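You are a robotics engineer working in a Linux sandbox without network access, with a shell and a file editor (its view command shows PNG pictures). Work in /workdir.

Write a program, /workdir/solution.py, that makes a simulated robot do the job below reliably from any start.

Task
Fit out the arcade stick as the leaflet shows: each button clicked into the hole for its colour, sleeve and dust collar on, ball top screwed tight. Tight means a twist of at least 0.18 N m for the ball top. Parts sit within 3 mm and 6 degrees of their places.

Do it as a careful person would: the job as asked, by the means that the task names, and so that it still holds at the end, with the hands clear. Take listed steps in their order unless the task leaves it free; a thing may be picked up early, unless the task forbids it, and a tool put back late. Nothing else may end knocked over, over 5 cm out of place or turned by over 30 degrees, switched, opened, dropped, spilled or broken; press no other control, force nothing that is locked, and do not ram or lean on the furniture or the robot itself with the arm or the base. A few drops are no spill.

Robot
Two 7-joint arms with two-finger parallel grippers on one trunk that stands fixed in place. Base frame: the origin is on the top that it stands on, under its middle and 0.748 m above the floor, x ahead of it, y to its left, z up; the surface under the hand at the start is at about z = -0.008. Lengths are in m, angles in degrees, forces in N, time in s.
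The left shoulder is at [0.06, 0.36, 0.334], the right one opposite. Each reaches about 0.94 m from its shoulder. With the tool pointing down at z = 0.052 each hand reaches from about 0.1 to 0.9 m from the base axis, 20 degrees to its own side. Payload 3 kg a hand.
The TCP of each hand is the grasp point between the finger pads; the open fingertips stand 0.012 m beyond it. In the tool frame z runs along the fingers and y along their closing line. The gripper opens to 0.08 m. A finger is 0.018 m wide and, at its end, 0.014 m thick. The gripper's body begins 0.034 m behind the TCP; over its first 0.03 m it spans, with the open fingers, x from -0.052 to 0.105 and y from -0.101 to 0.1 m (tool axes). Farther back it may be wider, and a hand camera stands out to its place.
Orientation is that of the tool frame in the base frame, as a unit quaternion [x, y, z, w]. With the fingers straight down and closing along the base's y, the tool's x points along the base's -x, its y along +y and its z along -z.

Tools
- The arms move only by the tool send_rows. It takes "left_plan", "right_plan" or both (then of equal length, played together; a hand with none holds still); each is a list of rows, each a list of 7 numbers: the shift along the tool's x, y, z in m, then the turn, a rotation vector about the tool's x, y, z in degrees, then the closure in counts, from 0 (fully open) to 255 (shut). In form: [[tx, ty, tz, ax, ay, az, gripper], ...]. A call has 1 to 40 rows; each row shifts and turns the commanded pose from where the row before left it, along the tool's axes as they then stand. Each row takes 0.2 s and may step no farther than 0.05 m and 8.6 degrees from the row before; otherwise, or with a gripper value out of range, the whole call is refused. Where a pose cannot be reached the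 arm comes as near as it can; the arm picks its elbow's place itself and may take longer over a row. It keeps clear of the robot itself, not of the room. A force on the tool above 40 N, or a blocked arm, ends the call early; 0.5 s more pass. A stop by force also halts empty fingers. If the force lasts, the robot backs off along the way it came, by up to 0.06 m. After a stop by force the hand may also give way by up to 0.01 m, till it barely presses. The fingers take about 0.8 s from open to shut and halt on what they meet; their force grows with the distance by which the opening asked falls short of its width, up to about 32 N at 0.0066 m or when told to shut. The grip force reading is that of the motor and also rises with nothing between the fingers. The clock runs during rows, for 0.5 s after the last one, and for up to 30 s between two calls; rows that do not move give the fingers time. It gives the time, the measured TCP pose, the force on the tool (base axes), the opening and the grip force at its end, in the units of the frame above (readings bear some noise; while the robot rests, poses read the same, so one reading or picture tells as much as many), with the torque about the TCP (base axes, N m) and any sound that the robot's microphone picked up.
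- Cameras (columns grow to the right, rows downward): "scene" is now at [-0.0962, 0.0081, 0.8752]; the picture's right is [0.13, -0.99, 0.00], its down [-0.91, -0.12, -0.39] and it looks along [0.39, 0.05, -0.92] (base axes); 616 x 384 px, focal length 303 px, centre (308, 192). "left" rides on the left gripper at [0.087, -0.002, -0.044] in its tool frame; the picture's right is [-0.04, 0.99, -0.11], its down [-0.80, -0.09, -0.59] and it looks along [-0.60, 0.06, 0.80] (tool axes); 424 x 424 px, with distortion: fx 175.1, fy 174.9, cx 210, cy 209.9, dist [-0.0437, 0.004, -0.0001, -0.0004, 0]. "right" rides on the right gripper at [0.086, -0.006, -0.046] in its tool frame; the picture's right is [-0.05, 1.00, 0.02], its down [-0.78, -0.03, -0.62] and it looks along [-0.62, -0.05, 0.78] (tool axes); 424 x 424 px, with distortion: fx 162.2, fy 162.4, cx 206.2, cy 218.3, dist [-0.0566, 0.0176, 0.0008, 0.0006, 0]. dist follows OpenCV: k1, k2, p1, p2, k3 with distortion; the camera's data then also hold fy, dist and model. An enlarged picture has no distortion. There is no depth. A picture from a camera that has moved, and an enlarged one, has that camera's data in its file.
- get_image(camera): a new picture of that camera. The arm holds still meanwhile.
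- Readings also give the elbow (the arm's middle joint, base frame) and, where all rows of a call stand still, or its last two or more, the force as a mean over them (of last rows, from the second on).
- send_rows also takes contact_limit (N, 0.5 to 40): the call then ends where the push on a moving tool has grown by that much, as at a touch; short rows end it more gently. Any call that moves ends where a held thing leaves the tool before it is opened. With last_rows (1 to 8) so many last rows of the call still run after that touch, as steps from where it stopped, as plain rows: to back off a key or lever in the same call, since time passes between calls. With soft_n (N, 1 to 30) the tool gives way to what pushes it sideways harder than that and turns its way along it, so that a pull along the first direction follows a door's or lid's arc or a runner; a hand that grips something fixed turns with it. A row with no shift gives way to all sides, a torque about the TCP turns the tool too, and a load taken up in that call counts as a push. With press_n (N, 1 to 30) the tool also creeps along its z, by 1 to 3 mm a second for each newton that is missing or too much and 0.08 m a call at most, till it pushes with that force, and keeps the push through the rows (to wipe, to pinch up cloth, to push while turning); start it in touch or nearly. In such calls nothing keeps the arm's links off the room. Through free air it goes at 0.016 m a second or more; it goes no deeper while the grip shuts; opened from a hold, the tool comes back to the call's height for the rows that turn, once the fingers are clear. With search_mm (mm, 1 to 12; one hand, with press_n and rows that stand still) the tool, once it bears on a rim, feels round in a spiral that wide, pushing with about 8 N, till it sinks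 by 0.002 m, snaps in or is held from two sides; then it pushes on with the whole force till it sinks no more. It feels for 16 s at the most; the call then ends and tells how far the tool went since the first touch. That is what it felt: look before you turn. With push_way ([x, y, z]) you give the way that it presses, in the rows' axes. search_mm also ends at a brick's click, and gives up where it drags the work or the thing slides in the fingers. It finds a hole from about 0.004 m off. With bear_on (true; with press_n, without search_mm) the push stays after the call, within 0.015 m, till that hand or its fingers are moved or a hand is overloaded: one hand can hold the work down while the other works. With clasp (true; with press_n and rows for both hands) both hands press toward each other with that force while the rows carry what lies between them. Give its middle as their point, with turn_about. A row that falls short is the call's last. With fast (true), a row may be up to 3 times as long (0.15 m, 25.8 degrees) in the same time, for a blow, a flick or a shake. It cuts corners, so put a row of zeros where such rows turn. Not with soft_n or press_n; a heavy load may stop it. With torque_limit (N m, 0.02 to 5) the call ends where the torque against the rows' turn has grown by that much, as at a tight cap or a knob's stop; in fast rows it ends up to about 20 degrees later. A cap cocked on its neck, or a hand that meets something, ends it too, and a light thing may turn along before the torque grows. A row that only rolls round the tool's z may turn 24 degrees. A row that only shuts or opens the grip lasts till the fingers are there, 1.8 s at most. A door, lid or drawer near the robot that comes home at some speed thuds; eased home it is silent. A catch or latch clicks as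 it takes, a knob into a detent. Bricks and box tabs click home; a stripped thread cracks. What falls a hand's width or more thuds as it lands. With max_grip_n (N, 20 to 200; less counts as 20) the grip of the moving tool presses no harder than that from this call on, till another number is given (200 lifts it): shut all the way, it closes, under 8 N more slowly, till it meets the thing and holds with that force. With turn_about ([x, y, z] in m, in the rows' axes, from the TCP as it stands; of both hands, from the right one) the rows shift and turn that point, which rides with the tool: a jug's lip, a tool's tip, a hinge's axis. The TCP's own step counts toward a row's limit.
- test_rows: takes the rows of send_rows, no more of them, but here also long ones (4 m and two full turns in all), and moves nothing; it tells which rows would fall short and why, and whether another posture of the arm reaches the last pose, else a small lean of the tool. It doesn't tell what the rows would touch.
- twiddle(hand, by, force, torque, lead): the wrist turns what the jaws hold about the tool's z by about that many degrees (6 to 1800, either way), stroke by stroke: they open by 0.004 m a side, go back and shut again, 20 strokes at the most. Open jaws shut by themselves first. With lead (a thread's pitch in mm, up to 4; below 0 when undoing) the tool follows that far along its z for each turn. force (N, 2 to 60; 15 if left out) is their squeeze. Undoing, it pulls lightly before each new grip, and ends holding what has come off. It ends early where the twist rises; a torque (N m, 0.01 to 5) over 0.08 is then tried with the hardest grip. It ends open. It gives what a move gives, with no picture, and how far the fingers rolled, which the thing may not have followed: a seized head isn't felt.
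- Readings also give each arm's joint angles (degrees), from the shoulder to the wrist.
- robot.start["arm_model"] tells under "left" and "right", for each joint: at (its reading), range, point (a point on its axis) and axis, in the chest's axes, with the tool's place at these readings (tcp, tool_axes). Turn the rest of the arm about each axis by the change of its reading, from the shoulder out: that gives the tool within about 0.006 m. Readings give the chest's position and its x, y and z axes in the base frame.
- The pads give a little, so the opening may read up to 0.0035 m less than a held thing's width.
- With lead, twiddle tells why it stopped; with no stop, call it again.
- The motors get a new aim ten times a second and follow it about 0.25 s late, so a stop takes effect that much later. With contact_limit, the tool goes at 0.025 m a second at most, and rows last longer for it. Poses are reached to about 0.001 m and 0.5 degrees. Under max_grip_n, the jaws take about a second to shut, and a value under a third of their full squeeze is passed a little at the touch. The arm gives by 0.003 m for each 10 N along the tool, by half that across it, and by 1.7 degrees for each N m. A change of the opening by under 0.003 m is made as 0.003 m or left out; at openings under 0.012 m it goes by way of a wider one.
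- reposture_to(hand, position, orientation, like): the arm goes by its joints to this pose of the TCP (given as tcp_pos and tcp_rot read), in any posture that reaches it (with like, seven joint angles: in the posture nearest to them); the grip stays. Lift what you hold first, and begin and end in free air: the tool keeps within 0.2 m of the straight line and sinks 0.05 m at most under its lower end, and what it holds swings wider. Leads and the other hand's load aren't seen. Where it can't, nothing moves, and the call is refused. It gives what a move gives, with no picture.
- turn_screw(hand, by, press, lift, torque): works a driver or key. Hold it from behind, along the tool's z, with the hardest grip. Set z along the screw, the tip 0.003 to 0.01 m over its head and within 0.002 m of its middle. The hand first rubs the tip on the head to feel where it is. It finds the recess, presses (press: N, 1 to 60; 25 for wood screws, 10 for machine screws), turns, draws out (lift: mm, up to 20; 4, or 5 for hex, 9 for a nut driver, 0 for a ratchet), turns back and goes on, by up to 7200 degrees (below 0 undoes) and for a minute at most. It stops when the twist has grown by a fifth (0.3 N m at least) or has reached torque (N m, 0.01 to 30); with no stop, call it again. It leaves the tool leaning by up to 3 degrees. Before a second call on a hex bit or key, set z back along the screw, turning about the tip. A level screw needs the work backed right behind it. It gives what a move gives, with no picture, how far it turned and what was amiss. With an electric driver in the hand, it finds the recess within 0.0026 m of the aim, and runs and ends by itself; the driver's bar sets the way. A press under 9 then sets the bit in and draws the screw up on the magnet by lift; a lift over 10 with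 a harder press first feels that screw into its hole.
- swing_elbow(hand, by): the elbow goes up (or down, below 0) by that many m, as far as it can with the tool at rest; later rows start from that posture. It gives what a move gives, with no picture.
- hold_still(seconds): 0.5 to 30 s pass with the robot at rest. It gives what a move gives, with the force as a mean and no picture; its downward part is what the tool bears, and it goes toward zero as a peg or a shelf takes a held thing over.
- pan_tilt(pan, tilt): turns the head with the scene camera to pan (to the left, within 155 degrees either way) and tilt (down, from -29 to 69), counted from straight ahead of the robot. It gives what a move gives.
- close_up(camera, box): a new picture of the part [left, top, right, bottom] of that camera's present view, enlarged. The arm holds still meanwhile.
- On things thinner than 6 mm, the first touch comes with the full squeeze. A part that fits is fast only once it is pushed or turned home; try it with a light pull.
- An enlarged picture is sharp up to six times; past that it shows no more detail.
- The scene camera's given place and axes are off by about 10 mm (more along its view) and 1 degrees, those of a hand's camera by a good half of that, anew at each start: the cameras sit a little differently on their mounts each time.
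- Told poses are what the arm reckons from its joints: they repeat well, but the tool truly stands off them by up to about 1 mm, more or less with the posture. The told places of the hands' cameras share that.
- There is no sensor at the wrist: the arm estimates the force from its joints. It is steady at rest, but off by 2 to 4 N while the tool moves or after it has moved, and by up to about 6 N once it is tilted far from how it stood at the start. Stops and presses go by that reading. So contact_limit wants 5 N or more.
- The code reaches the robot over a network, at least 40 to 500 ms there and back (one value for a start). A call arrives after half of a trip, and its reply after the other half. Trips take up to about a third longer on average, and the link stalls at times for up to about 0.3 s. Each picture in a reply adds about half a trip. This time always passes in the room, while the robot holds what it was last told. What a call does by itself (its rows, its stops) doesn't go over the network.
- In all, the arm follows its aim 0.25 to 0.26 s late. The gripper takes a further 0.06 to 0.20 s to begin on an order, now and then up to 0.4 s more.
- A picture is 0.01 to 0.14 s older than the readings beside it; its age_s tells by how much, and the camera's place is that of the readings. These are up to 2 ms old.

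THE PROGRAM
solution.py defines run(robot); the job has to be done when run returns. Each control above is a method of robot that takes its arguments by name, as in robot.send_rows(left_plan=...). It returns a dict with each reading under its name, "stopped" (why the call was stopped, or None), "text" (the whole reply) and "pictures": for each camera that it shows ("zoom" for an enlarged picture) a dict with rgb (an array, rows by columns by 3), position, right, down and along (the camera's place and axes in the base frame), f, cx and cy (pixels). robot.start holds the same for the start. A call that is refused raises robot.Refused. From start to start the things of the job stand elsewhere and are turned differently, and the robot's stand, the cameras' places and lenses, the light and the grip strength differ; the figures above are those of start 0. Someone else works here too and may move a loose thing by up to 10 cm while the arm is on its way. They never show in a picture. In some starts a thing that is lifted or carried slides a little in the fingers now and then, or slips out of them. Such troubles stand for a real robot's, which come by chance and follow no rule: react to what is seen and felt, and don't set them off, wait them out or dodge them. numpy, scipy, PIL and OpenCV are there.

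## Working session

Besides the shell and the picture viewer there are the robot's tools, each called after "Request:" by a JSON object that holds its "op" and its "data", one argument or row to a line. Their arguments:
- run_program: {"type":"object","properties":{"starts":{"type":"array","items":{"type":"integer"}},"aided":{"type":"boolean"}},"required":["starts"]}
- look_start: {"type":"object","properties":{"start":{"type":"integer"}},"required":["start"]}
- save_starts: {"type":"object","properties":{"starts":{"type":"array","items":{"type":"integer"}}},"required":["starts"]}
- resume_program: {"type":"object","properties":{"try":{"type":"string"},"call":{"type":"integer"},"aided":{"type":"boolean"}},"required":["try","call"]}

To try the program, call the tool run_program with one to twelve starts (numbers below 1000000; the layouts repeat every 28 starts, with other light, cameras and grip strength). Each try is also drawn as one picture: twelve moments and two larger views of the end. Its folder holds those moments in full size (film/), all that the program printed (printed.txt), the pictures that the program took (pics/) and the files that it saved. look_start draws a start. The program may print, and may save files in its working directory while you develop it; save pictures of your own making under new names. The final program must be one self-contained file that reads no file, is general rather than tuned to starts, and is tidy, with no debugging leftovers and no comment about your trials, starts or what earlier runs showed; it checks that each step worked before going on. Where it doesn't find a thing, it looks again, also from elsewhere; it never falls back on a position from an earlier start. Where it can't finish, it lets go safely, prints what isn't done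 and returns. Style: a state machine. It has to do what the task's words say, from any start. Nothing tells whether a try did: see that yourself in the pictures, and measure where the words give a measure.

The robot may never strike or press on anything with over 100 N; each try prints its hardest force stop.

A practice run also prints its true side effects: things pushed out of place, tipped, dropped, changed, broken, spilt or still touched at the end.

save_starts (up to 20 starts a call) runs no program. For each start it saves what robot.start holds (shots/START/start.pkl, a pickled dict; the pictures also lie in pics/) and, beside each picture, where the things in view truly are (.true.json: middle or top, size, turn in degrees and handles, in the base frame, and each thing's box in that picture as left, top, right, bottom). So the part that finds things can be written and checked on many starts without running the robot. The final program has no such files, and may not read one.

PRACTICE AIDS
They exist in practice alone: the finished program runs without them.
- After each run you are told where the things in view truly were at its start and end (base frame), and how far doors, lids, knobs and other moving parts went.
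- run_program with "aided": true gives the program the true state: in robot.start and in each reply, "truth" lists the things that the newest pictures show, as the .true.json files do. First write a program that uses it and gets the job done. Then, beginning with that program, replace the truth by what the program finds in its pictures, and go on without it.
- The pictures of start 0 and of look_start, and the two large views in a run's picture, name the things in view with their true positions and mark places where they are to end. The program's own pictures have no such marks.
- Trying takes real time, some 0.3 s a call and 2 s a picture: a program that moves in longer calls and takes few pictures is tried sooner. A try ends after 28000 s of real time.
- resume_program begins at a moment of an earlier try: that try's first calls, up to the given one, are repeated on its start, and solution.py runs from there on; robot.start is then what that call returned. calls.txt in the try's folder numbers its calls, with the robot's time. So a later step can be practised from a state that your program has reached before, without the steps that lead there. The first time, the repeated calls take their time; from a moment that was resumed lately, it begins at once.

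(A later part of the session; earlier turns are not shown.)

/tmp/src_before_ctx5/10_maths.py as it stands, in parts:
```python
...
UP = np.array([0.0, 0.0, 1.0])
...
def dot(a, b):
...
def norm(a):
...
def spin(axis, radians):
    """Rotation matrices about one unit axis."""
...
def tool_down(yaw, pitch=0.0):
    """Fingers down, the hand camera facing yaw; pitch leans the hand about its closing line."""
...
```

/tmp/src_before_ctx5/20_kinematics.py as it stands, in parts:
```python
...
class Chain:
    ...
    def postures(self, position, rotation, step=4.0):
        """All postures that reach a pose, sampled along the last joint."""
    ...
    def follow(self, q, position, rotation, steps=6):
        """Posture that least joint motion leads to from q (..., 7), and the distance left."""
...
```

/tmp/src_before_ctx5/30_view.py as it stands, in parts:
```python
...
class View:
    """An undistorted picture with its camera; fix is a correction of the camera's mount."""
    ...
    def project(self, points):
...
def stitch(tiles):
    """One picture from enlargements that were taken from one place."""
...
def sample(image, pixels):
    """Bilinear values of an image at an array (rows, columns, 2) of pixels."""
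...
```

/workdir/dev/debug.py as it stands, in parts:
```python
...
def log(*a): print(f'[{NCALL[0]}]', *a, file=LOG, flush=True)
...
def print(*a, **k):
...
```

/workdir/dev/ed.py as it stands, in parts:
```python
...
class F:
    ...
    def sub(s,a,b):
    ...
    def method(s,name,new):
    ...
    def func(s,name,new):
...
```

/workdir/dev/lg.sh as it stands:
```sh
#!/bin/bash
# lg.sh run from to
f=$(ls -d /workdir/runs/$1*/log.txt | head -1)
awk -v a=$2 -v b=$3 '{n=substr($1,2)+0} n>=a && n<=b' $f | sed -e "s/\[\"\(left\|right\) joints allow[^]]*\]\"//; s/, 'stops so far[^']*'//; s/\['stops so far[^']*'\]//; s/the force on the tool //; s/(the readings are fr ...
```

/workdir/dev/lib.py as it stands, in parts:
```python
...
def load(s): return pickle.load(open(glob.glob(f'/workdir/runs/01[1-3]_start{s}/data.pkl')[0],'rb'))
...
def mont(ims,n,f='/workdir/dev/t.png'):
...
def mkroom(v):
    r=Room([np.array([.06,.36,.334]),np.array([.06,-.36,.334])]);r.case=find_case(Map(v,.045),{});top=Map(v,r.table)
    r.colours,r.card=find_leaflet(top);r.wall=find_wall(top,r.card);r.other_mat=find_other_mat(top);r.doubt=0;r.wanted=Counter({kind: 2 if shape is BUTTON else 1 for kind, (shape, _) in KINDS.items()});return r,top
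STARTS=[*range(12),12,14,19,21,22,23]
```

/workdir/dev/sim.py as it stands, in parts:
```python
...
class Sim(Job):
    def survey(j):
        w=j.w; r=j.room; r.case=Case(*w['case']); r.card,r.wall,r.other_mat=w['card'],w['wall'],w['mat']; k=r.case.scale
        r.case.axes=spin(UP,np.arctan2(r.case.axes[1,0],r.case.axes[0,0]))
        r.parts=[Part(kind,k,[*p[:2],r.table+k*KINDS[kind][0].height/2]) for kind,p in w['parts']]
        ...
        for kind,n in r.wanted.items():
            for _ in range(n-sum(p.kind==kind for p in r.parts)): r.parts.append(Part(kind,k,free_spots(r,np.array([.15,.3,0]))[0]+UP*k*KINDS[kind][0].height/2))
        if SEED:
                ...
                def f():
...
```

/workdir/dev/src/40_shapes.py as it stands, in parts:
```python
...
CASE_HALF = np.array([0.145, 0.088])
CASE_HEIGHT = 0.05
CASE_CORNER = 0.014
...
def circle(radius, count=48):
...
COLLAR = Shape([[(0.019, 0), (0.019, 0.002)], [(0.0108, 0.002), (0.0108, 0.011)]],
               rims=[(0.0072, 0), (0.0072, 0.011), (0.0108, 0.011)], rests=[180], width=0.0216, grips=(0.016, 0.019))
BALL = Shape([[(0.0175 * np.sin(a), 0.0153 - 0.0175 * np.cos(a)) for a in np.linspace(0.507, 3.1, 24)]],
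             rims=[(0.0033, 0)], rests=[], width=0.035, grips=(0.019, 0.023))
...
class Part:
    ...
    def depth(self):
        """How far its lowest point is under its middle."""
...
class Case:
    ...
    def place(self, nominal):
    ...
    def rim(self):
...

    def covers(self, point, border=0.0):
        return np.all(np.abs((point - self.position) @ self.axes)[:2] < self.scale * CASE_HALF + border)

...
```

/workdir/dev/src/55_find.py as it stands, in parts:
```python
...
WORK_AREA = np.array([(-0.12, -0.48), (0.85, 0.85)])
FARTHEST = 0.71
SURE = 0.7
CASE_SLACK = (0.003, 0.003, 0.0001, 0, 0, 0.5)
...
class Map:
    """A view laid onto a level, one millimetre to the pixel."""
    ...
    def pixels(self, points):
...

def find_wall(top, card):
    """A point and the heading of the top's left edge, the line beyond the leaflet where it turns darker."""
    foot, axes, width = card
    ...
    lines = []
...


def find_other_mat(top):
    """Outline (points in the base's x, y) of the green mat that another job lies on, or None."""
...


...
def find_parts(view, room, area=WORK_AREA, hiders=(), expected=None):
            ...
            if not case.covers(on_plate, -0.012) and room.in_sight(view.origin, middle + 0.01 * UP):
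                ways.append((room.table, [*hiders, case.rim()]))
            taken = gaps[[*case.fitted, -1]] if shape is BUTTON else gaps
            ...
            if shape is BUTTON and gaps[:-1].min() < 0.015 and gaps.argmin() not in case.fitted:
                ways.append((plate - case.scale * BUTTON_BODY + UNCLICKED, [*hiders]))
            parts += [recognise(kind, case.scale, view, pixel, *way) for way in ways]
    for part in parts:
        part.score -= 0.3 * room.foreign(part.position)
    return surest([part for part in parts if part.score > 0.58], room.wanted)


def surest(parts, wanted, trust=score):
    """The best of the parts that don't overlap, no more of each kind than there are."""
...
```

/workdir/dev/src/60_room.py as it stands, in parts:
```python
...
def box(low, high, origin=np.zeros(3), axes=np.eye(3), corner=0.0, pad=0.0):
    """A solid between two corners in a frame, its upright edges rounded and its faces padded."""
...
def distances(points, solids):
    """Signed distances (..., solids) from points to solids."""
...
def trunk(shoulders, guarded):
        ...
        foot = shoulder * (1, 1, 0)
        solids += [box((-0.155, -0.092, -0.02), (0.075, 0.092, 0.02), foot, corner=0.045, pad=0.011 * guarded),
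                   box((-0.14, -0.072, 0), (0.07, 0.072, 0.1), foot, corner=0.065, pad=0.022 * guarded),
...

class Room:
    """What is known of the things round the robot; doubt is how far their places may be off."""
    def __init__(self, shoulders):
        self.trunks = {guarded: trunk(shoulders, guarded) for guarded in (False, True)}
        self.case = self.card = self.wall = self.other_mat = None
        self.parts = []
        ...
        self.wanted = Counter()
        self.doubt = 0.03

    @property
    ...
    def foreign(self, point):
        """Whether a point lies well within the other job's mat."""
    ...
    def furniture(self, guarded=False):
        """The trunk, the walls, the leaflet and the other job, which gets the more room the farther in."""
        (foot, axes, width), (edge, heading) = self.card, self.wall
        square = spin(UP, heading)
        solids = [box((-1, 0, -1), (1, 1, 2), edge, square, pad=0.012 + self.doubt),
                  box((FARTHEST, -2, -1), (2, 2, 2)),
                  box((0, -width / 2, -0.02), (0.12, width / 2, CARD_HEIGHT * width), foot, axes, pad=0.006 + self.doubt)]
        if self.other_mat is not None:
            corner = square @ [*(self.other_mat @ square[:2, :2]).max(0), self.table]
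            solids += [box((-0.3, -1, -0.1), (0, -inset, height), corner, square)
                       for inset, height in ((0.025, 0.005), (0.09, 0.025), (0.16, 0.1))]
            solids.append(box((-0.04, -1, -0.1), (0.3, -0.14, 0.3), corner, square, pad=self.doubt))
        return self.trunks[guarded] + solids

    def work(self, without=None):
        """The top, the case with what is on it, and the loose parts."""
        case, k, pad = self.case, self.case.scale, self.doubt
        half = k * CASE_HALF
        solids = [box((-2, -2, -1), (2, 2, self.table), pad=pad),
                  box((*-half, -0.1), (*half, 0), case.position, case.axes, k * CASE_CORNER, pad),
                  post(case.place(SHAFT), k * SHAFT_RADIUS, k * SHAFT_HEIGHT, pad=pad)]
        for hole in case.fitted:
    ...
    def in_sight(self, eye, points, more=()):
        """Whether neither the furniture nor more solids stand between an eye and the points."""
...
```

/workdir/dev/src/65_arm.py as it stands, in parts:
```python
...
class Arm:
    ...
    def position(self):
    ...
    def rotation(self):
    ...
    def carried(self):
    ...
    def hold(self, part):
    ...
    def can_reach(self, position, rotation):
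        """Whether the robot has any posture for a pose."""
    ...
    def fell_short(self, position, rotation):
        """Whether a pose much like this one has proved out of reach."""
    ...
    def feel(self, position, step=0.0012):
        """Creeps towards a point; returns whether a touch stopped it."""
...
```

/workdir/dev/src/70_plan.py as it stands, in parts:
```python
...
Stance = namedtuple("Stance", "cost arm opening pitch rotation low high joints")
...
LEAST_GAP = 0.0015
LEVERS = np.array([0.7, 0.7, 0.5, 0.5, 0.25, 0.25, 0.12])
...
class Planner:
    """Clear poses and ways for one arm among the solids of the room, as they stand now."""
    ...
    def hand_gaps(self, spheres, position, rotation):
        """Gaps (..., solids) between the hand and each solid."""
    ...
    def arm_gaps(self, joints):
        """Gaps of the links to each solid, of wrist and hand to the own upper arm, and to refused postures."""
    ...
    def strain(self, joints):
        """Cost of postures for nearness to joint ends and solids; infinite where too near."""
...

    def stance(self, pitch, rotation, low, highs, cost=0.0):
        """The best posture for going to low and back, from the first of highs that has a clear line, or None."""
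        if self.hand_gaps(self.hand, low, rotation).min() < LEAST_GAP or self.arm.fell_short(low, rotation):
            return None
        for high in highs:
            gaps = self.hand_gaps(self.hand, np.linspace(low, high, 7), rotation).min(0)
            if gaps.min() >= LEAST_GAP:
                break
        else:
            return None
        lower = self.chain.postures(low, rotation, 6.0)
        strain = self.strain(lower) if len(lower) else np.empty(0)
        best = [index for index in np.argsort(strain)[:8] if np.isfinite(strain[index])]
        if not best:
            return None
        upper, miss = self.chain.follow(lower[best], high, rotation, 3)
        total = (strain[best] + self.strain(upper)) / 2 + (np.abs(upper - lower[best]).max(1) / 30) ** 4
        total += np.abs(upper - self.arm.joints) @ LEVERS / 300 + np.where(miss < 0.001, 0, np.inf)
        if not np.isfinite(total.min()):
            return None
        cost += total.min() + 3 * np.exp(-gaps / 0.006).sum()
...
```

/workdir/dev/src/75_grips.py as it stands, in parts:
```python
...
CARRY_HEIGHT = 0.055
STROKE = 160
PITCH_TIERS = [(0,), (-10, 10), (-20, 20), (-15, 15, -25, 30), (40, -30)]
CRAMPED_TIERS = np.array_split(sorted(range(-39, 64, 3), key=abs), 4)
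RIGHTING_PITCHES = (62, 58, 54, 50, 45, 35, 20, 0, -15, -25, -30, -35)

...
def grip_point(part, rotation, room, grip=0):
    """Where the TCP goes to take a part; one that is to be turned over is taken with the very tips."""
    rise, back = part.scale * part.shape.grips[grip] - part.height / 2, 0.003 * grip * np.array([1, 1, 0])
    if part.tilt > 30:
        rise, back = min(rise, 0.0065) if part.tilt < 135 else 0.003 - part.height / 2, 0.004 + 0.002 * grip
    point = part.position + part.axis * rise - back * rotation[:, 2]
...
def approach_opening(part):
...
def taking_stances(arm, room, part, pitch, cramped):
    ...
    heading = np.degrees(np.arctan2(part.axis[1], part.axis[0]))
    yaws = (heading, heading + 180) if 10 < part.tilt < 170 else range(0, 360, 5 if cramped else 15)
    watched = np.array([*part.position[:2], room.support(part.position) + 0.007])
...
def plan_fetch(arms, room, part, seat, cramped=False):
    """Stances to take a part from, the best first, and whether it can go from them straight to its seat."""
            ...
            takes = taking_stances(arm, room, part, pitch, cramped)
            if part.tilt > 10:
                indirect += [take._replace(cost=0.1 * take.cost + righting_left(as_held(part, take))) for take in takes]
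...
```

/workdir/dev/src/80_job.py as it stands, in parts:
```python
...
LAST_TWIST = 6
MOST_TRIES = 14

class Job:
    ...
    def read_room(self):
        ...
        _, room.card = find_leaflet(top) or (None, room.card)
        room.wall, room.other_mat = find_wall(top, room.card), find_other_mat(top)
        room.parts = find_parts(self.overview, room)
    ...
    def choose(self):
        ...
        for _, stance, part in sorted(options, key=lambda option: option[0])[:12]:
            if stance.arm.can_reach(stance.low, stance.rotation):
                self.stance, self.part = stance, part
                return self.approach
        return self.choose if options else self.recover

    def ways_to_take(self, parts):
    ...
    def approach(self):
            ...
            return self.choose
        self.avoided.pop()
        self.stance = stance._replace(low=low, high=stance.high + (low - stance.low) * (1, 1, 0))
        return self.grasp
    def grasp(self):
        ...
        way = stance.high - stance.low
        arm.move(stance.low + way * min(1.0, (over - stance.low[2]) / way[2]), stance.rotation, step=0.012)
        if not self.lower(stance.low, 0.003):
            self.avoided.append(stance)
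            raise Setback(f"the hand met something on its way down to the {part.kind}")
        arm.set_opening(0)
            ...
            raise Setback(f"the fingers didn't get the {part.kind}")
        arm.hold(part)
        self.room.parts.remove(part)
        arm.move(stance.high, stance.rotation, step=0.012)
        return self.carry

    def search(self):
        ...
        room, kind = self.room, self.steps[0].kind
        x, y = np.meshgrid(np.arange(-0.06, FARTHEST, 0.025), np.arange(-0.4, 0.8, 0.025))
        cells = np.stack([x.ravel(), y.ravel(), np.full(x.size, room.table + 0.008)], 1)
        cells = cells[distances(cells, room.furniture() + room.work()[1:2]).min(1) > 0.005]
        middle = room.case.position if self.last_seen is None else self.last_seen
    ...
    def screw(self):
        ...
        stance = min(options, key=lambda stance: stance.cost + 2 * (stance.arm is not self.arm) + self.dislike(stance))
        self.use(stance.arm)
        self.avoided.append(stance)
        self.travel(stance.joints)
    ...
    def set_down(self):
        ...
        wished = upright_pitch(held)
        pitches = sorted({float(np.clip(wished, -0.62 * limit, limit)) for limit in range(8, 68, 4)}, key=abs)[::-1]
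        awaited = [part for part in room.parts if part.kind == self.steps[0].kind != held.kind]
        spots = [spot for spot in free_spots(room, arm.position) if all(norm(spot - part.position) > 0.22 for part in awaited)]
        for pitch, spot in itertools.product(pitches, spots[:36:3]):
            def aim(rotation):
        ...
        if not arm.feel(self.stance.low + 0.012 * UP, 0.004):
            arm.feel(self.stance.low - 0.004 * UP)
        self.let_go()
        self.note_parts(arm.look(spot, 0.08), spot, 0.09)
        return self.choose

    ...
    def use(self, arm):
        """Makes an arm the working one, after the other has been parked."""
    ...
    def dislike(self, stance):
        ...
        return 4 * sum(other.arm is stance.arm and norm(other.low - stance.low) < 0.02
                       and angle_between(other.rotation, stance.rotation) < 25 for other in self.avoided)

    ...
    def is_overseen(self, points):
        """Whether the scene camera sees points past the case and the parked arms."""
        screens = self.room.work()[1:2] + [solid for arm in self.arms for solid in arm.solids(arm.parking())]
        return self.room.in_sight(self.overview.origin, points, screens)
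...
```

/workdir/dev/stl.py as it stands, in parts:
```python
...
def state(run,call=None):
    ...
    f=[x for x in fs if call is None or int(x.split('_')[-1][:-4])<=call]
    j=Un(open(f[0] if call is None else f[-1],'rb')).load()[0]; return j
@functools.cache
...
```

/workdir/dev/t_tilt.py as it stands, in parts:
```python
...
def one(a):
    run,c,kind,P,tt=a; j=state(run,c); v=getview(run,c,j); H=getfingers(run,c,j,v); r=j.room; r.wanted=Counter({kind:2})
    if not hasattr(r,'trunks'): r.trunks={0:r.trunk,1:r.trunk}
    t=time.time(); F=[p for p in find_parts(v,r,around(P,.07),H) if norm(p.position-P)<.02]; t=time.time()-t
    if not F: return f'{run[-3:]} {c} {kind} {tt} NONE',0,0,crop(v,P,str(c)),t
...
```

View /workdir/dev/t.png

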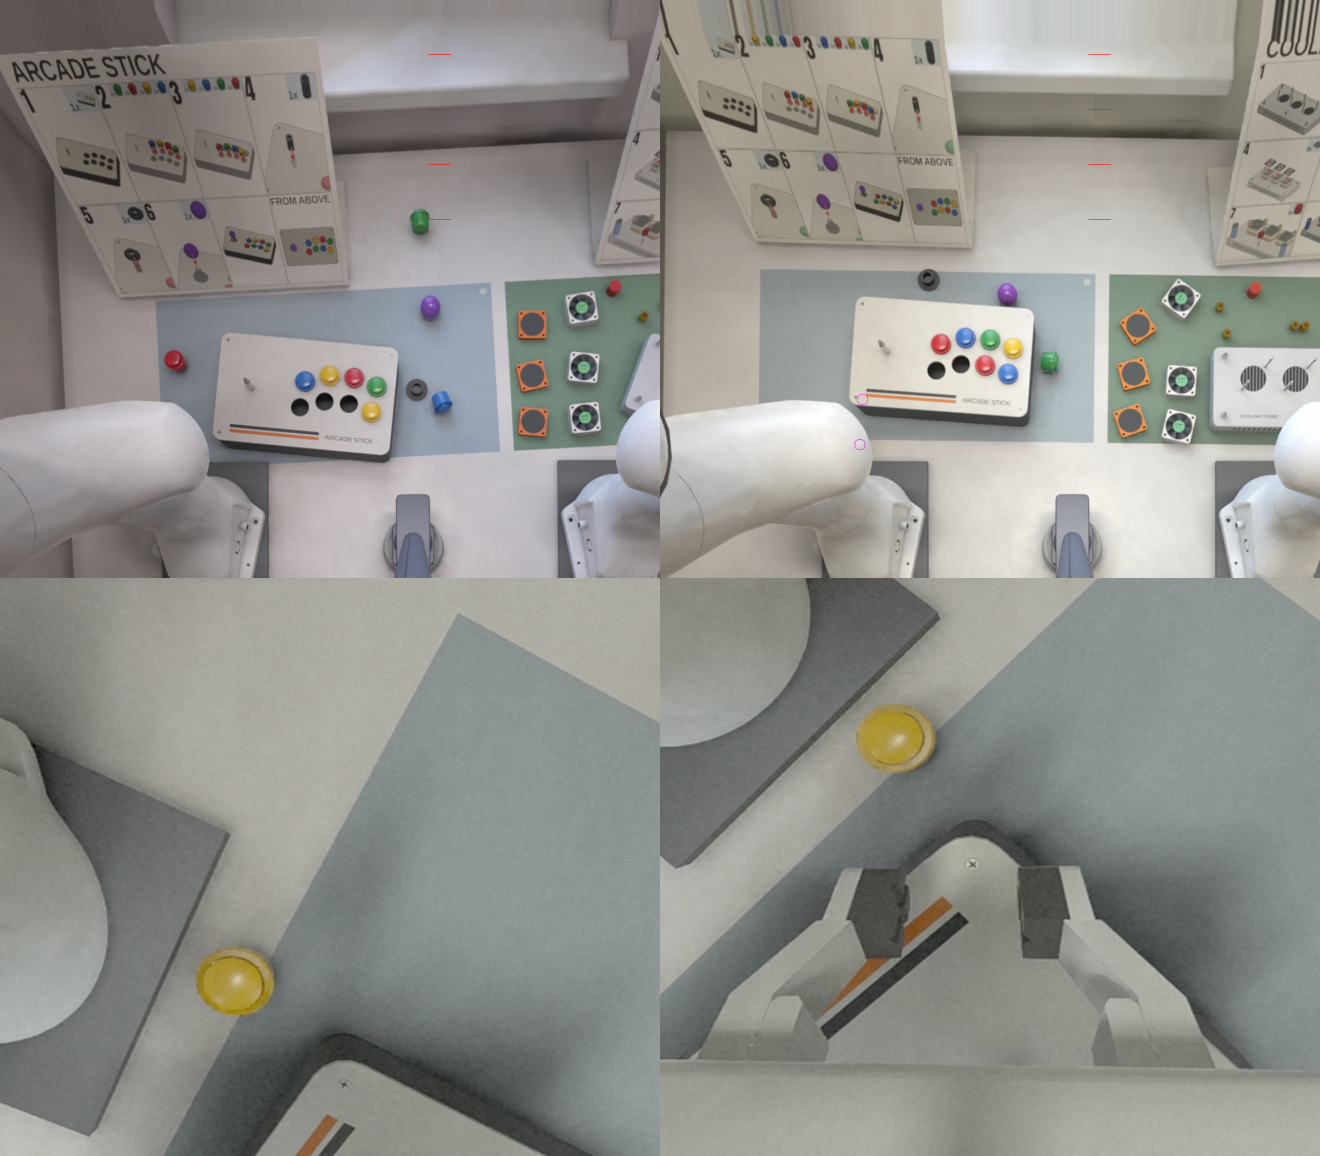

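```bash
cd /workdir/dev; cat > t2.py <<'E'
from stl import *
j=state('028_start4',475); room=j.room
part=[p for p in room.parts if p.kind=='yellow button'][0]
print(part.position,[(p.kind,p.position) for p in room.parts if norm(p.position-part.position)<.15])
for arm in j.arms:
  P=Planner(arm,room,approach_opening(part)-.007,without=part); out=[]
  for grip in range(3):
    for pitch in range(-39,64,6):
        for yaw in range(0,360,10):
            R=tool_down(yaw,pitch); low=grip_point(part,R,room,grip); high=np.array([*low[:2],room.case.position[2]+CARRY_HEIGHT])
            g0=P.hand_gaps(P.hand,low,R)
            if g0.min()<-.002: continue
            q=arm.chain.postures(low,R,4)
            if not len(q): continue
            a=P.arm_gaps(q); b=a[a.min(1).argmax()]
            out.append((round(min(g0.min(),b.min()-.006)*1e3,1),round(g0.min()*1e3,1),int(g0.argmin()),arm.name,grip,pitch,yaw,'arm',round(b.min()*1e3),b.argmin(),'strain',P.strain(q).min().round(1)))
  for o in sorted(out,reverse=True)[:5]: print(*o)
print(len(room.furniture()),len(room.work(part)),len(P.solids))
E
OMP_NUM_THREADS=1 python t2.py
```

```text
[0.1915 0.3869 0.0045] [('yellow button', array([0.1915, 0.3869, 0.0045])), ('sleeve', array([ 0.2562,  0.367 , -0.0028]))]
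7.8 7.8 5 left 2 -21 200 arm 55 5 strain 3.5
6.9 6.9 18 left 2 -21 190 arm 56 5 strain 3.5
6.8 6.8 18 left 2 -27 210 arm 63 18 strain 3.4
6.8 6.8 18 left 2 -27 200 arm 60 18 strain 3.5
5.7 5.7 5 left 2 -21 210 arm 54 5 strain 3.6
6.9 6.9 18 right 2 -21 190 arm 18 56 strain 4.3
5.2 5.2 18 right 2 -27 190 arm 27 56 strain 6.8
4.1 4.1 18 right 1 -21 190 arm 17 56 strain 4.5
1.3 1.3 18 right 2 -15 180 arm 13 56 strain 3.9
1.3 1.3 18 right 0 -21 190 arm 16 56 strain 4.6
17 19 58
```

```bash
cd /workdir/dev; ./lg.sh 028_start4 475 484 330 | grep -a -v repo; cat > t2.py <<'E'
from stl import *
j=state('028_start4',475); room=j.room
part=[p for p in room.parts if p.kind=='yellow button'][0]
T,d=plan_fetch(j.arms,room,part,j.seat); print(d,[(t.arm.name,round(t.cost),t.pitch,round(np.degrees(np.arctan2(-t.rotation[0, 1], t.rotation[1, 1])))) for t in T])
for arm,pitch,yaw in ((j.arms[0],-21,200),(j.arms[1],-21,190)):
    P=Planner(arm,room,approach_opening(part)-.007,without=part); R=tool_down(yaw,pitch); low=grip_point(part,R,room,2); q=arm.chain.postures(low,R,6); q=q[P.strain(q).argmin()]; print(q.round())
    for sl in (.12,.06,0):
        high=np.array([*(low-sl*R[:,2])[:2],room.case.position[2]+CARRY_HEIGHT]); g=P.hand_gaps(P.hand,np.linspace(low,high,7),R).min(0); u,m=arm.chain.follow(q[None],high,R,3)
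        print(sl,g.min(),g.argmin(),u.round(),P.strain(u),P.arm_gaps(u).min())
E
OMP_NUM_THREADS=1 python t2.py
```

```text
[475] found yellow button [191.5 386.9 4.5] tilt 0.0 s 0.93 err [-0.5 -0.1 -0.5] truetilt 0
[475] found sleeve [256.2 367. -2.8] tilt 90.0 s 0.71 
[475] STATE -> choose cpu 0.8
[476] . test ["right hand would fall short: row 1 (row 1: the arm would meet the robot's body; short by 0.088 m and 75.0 degrees; no clear posture reaches the last pose from here; it does with the tool turned by [18"]
[477] . test ['left hand would fall short: row 1 (row 1: the arm would meet the other arm; short by 0.413 m and 118.0 degrees; no clear posture reaches the last pose from here)']
[478] . test ['left hand would fall short: row 1 (row 1: the arm would meet the other arm; short by 0.407 m and 117.0 degrees; no clear posture reaches the last pose from here)']
[478] STATE -> choose cpu 2.7
[479] . test ['left hand would fall short: row 1 (row 1: the arm would meet the other arm; short by 0.386 m and 32.0 degrees; no clear posture reaches the last pose from here; it does with the tool turned by [-26.0,']
[480] . test ['left hand would fall short: row 1 (row 1: the arm would meet the other arm; short by 0.387 m and 42.0 degrees; no clear posture reaches the last pose from here; it does with the tool turned by [-27.0,']
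[480] STATE -> choose cpu 3.6
[480] STATE -> recover cpu 8.4
[481] . send r 2 t 673.5 [240.2 372.4 155.2] F [0.8 0.4 3.8] Mz 0.12 op 0.0 
[482] . send r 1 t 674.4 [240.2 372.4 155.2] F [0.9 0.4 3.8] Mz 0.13 op 0.0 
True [('right', 18, np.int64(-18), -175), ('left', 21, np.int64(-15), -170), ('left', 23, np.int64(-15), -170), ('left', 23, np.int64(-15), -165), ('left', 23, np.int64(-15), -175)]
[   2.   29.  -25.  156. -148.  -21.  -35.]
0.12 0.0077901360392570495 5 [[  18.   20.  -39.  152. -160.  -36.  -20.]] [inf] 0.10973437714576721
0.06 0.0077901360392570495 5 [[  19.   17.  -39.  156. -161.  -34.  -19.]] [inf] 0.08856039333343506
0 0.0077901360392570495 5 [[  20.   15.  -40.  159. -162.  -32.  -18.]] [inf] 0.06748608338832855
[  49.   94.   76.   44.  -61.   81. -101.]
0.12 0.006850497841835022 18 [[  58.   89.   76.   24.  -57.   92. -109.]] [9.9533] 0.029814462542533872
0.06 0.006850497841835022 18 [[  50.   88.   78.   41.  -59.   88. -102.]] [4.273] 0.020644715905189515
0 0.006850497841835022 18 [[ 46.  88.  79.  49. -60.  85. -98.]] [inf] 0.00434432077407837
```

```bash
cd /workdir/dev; python - <<'E'
from ed import F
with F('55') as f:
    f.sub("FARTHEST = 0.71\n","")
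    f.sub('''def find_wall(top, card):
    """A point and the heading of the top's left edge, the line beyond the leaflet where it turns darker."""''','''def find_left_edge(top, card):
    """A point and the heading of the top's left edge, the line beyond the leaflet where it turns darker."""''')
    f.sub('''def find_other_mat(top):''','''def find_corner(top, card):
    """The far left corner of the top and the axes of its edges."""
    (foot, axes, width), (left, heading) = card, find_left_edge(top, card)
    square, start = spin(UP, heading), foot - axes[:, 1] * width / 2
    ahead, aside = np.arange(0.1, 0.36, 0.002), np.arange(0.06, 0.3, 0.01)
    strip = start + ahead[:, None, None] * square[:, 0] - aside[:, None] * square[:, 1]
    shade = np.median(np.log(sample(top.view.smooth, top.view.project(strip)).mean(-1) + 4), axis=1)
    darker = np.flatnonzero(shade[:-6] - shade[6:] > 0.25)
    far = start + square[:, 0] * (ahead[darker[0] + 6] if len(darker) else 0.16)
    return left + square[:, 0] * dot(far - left, square[:, 0]), square


def find_other_mat(top):''')
    f.sub('''                ways.append((room.table, [*hiders, case.rim()]))''','''                ways.append((room.table, [*hiders, case.block() if look == "dark" else case.rim()]))''')
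    f.sub('''        part.score -= 0.3 * room.foreign(part.position)
''','''        part.score -= 0.3 * room.foreign(part.position)
        part.score -= 0.2 * (not room.in_sight(view.origin, part.position + 0.3 * part.depth() * UP, [room.case_solid()]))
        if part.shape is BALL:
            part.axes = room.ball_axes
''')
    f.sub("UNCLICKED, [*hiders]))","UNCLICKED, hiders))")
with F('40') as f:
    f.sub('''    def covers(self''','''    def block(self):
        return np.concatenate([self.rim(), self.rim() - self.scale * CASE_HEIGHT * UP])

    def covers(self''')
with F('60') as f:
    f.sub('''        solids += [box((-0.155''','''        solids += [box((-0.104, -0.102, -0.02), (0.104, 0.102, 0), foot),
                   box((-0.155''')
    f.sub("self.wall = self.other_mat = None","self.corner = self.other_mat = None")
    f.sub("        self.doubt = 0.03\n","        self.ball_axes = np.eye(3)\n        self.doubt = 0.03\n")
    f.sub('''the walls, the leaflet and''','''the walls, the sill, the leaflet and''')
    f.sub('''        (foot, axes, width), (edge, heading) = self.card, self.wall
        square = spin(UP, heading)
        solids = [box((-1, 0, -1), (1, 1, 2), edge, square, pad=0.012 + self.doubt),
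                  box((FARTHEST, -2, -1), (2, 2, 2)),
''','''        (foot, axes, width), (corner, square) = self.card, self.corner
        solids = [box((-2, 0, -1), (1, 1, 2), corner, square, pad=0.012 + self.doubt),
                  box((0, -2, -1), (1, 0, 2), corner, square, pad=self.doubt),
                  box((-0.055, -2, 0.06), (1, 0, 2), corner, square, pad=self.doubt),
''')
    f.sub('''            corner = square @ [*(self.other_mat @ square[:2, :2]).max(0), self.table]
            solids += [box((-0.3, -1, -0.1), (0, -inset, height), corner, square)''','''            mat = square @ [*(self.other_mat @ square[:2, :2]).max(0), self.table]
            solids += [box((-0.3, -1, -0.1), (0, -inset, height), mat, square)''')
    f.sub("(0.3, -0.14, 0.3), corner, square","(0.3, -0.14, 0.3), mat, square")
    f.sub('''    def work(self''','''    def case_solid(self):
        case, half = self.case, self.case.scale * CASE_HALF
        return box((*-half, -0.1), (*half, 0), case.position, case.axes, case.scale * CASE_CORNER, self.doubt)

    def work(self''')
    f.sub('''        half = k * CASE_HALF
        solids = [box((-2, -2, -1), (2, 2, self.table), pad=pad),
                  box((*-half, -0.1), (*half, 0), case.position, case.axes, k * CASE_CORNER, pad),
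''','''        solids = [box((-2, -2, -1), (2, 2, self.table), pad=pad), self.case_solid(),
''')
with F('70') as f:
    f.method('stance','''
    def stance(self, pitch, rotation, low, highs, cost=0.0):
        """The best posture for going straight from one of highs to low and back, or None."""
        if self.hand_gaps(self.hand, low, rotation).min() < LEAST_GAP or self.arm.fell_short(low, rotation):
            return None
        ways = [(high, self.hand_gaps(self.hand, np.linspace(low, high, 7), rotation).min(0)) for high in highs]
        ways = [(high, gaps) for high, gaps in ways if gaps.min() >= LEAST_GAP]
        lower = self.chain.postures(low, rotation, 6.0) if ways else []
        strain = self.strain(lower) if len(lower) else np.empty(0)
        best = [index for index in np.argsort(strain)[:8] if np.isfinite(strain[index])]
        found = []
        for high, gaps in ways if best else []:
            upper, miss = self.chain.follow(lower[best], high, rotation, 3)
            total = (strain[best] + self.strain(upper)) / 2 + (np.abs(upper - lower[best]).max(1) / 30) ** 4
            total += np.abs(upper - self.arm.joints) @ LEVERS / 300 + np.where(miss < 0.001, 0, np.inf)
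            total += cost + 3 * np.exp(-gaps / 0.006).sum()
            if np.isfinite(total.min()):
                found.append(Stance(total.min(), self.arm, self.opening, pitch, rotation, low, high, upper[total.argmin()]))
        return min(found, key=stance_cost, default=None)
''')
    f.s=f.s.replace("self.room.work()[1:2]","[self.room.case_solid()]")
with F('75') as f:
    f.s=f.s.replace("room.work()[1:2]","[room.case_solid()]")
    f.func('free_spots','''
def free_spots(room):
    """Places on the top with room all round them; first the roomy ones that both arms reach well."""
    x, y = np.meshgrid(np.arange(0.14, 0.6, 0.04), np.arange(-0.3, 0.6, 0.04))
    spots = np.stack([x.ravel(), y.ravel(), np.full(x.size, room.table)], 1)
    to_furniture = distances(spots, room.furniture(guarded=True)).min(1)
    gaps = np.minimum(distances(spots, room.work()[1:]).min(1), to_furniture)
    order = np.argsort(norm(spots - (0.38, 0.04, 0)) - 5 * np.minimum(gaps, 0.1) - 2 * np.minimum(to_furniture, 0.15))
    return spots[order][gaps[order] > 0.04]
''')
    f.sub("if 10 < part.tilt < 170 else","if UPRIGHT < part.tilt < 170 else")
    f.sub("            if part.tilt > 10:","            if part.tilt > UPRIGHT:")
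    f.sub("STROKE = 160\n","STROKE = 160\nUPRIGHT = 3\nPLATE_SPOTS = [(-0.048, -0.022, 0), (-0.048, 0.022, 0)]\n")
    f.sub('''    if part.tilt > 30:
        rise, back''','''    if part.shape is BALL and part.tilt > UPRIGHT:
        rise, back = -0.001, 0.004 + 0.002 * grip
    elif part.tilt > 30:
        rise, back''')
with F('80') as f:
    f.s=f.s.replace("self.room.work()[1:2]","[self.room.case_solid()]").replace("room.work()[1:2]","[room.case_solid()]")
    f.sub("room.wall, room.other_mat = find_wall(","room.corner, room.other_mat = find_corner(")
    f.sub("np.arange(-0.06, FARTHEST, 0.025)","np.arange(-0.06, 0.8, 0.025)")
    f.sub('''            if stance.arm.can_reach(stance.low''','''            self.use(stance.arm)
            if stance.arm.can_reach(stance.low''')
    f.sub('''        return self.choose if options else self.recover
''','''        if options:
            return self.choose
        for part in parts:
            part.score = min(part.score, SURE - 0.1)
        return self.recover
''')
    f.sub('''        self.avoided.pop()
        self.stance = stance._replace(low=low''','''        self.stance = stance._replace(low=low''')
    f.sub('''/ way[2]), stance.rotation, step=0.012)
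        if not self.lower(stance.low, 0.003):
            self.avoided.append(stance)
''','''/ way[2]), stance.rotation, 0.005, contact_limit=10)
        if not self.lower(stance.low, 0.003):
''')
    f.sub('''        arm.hold(part)
        self.room.parts.remove(part)
''','''        arm.hold(part)
        self.avoided.pop()
        self.room.parts.remove(part)
''')
    f.sub('''< 25 for other in self.avoided)''','''< 25 for other in self.avoided) ** 2''')
    f.sub("MOST_TRIES = 14","MOST_TRIES = 20")
    f.sub("np.clip(wished, -0.62 * limit, limit)) for limit in range(8, 68, 4)}","np.clip(wished, -limit, limit)) for limit in range(0, 64, 3)}")
    f.sub('''        spots = [spot for spot in free_spots(room, arm.position) if all(norm(spot - part.position) > 0.22 for part in awaited)]
        for pitch, spot in itertools.product(pitches, spots[:36:3]):''','''        spots = [spot for spot in free_spots(room) if all(norm(spot - part.position) > 0.22 for part in awaited)]
        spots = spots[:30:3] + spots[30::12] + (list(room.case.place(PLATE_SPOTS)) if held.shape is COLLAR else [])
        for pitch, spot in itertools.product(pitches, spots):''')
    f.sub('''            arm.feel(self.stance.low - 0.004 * UP)
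''','''            arm.feel(self.stance.low - 0.004 * UP)
        if held.shape is BALL:
            room.ball_axes = arm.carried().axes
''')
with F('/workdir/dev/lib.py') as f: f.sub("r.wall=find_wall(","r.corner=find_corner(")
with F('/workdir/dev/sim.py') as f:
    f.s=f.s.replace("r.wall=find_wall(","r.corner=find_corner(").replace("r.wall","r.corner").replace("free_spots(r,np.array([.15,.3,0]))","free_spots(r)")
with F('/workdir/dev/stl.py') as f:
    f.sub(".load()[0]; return j",""".load()[0]; r=j.room
    r.trunks=Room([a.chain.shoulder for a in j.arms]).trunks
    if not hasattr(r,'corner'): R=spin(UP,r.wall[1]); r.corner=r.wall[0]+.38*R[:,0],R; r.ball_axes=np.eye(3)
    return j""")
with F('/workdir/dev/t_tilt.py') as f: f.sub("    if not hasattr(r,'trunks'): r.trunks={0:r.trunk,1:r.trunk}\n","")
E
rm -f cache/w*.pkl t.png; cat > t3.py <<'E'
from lib import *
ims=[]
for s in STARTS:
    d=load(s); v=View(stitch(d['tiles'])); r,_=mkroom(v); top=Map(v,r.table,np.array([(.4,-.45),(.95,.8)])); im=(255*(top.rgb/255.)**.7).astype(np.uint8); c,R=r.corner
    for t in np.arange(0,1.2,.04): cv2.circle(im,tuple(top.pixels(c-t*R[:,1]).astype(int).tolist()),4,(255,0,0),-1)
    ims.append(cv2.resize(im.transpose(1,0,2)[::-1,::-1],None,fx=.28,fy=.28,interpolation=cv2.INTER_AREA))
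    H=[t['centre'] for t in d['truth'] if 'handle' in t['name']]; print(s,H and round((H[0]-c)@R[:,0],3),end='; ')
mont(ims,4)
E
python t3.py
```

```text
0 []; 1 []; 2 []; 3 []; 4 []; 5 []; 6 []; 7 []; 8 []; 9 []; 10 []; 11 []; 12 []; 14 []; 19 []; 21 []; 22 []; 23 []; 
```

View /workdir/dev/t.png

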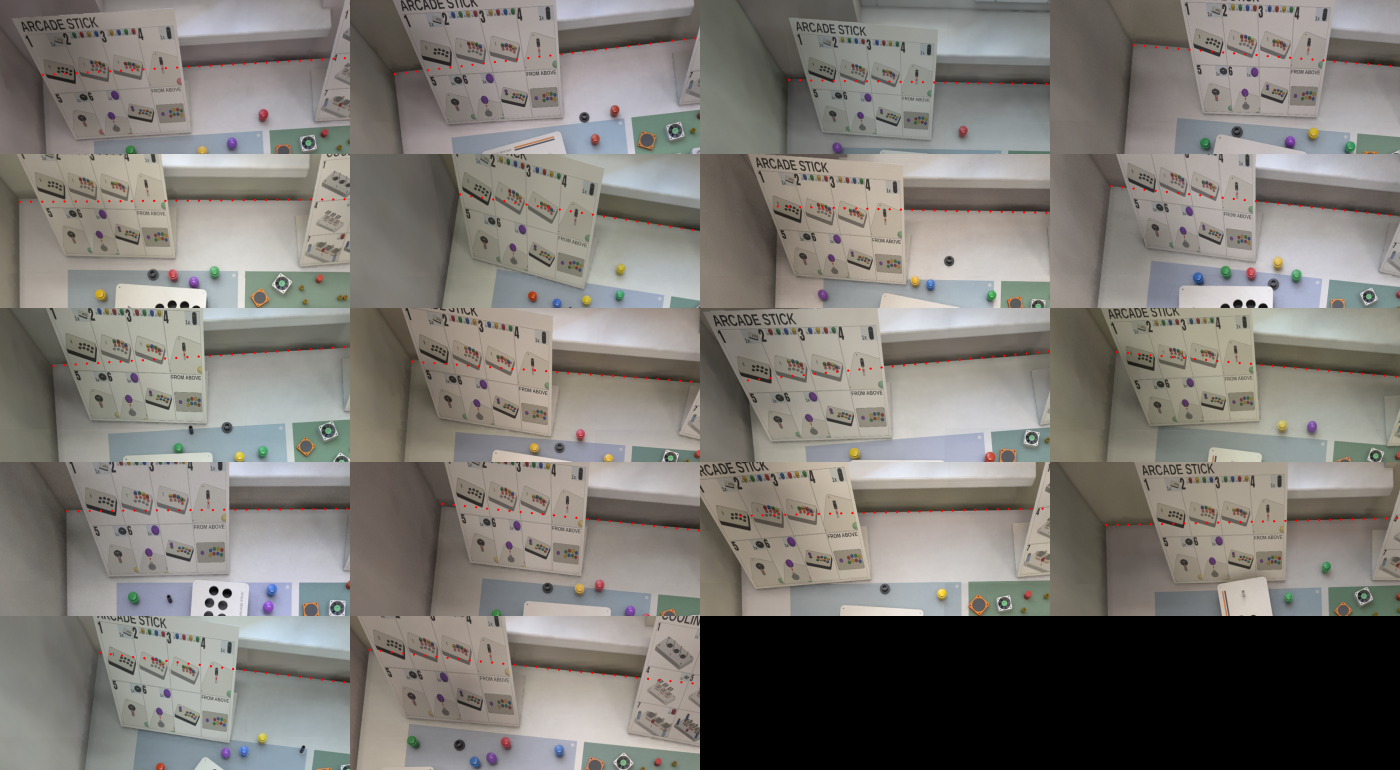

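```bash
cd /workdir/dev; wc -l src/*.py; ls; nproc; cat build.sh
```

```text
   15 src/00_head.py
   42 src/10_maths.py
  115 src/20_kinematics.py
   58 src/30_view.py
  127 src/40_shapes.py
  119 src/50_fit.py
  218 src/55_find.py
   25 src/58_calibrate.py
  113 src/60_room.py
  240 src/65_arm.py
  155 src/70_plan.py
  155 src/75_grips.py
  606 src/80_job.py
 1988 total
ba.py
ba3.pkl
build.sh
cache
debug.py
ed.py
exp
lay.py
lay2.py
lg.sh
lib.py
m0.png
meas.py
mont.py
resume.sh
sim.py
sm.sh
src
stl.py
survey.py
t.png
t2.png
t2.py
t3.py
t_card.py
t_find.py
t_kin.py
t_probe.py
t_ref.py
t_tight.py
t_tilt.py
t_top.py
tile.py
z0.png
2
#!/bin/bash
# build.sh [debug|extra files...] : cat src/*.py (+ extras) into solution.py
cd /workdir/dev
python - "$@" <<'P'
import glob,sys
s='\n\n\n'.join(open(f).read().strip('\n') for f in sorted(glob.glob('src/*.py')))+'\n'
for x in sys.argv[1:]: s+=open('debug.py' if x=='debug' else x).read()
compile(s,'solution.py','exec');open('../solution.py','w').write(s);print(s.count('\n'),'lines')
P
```

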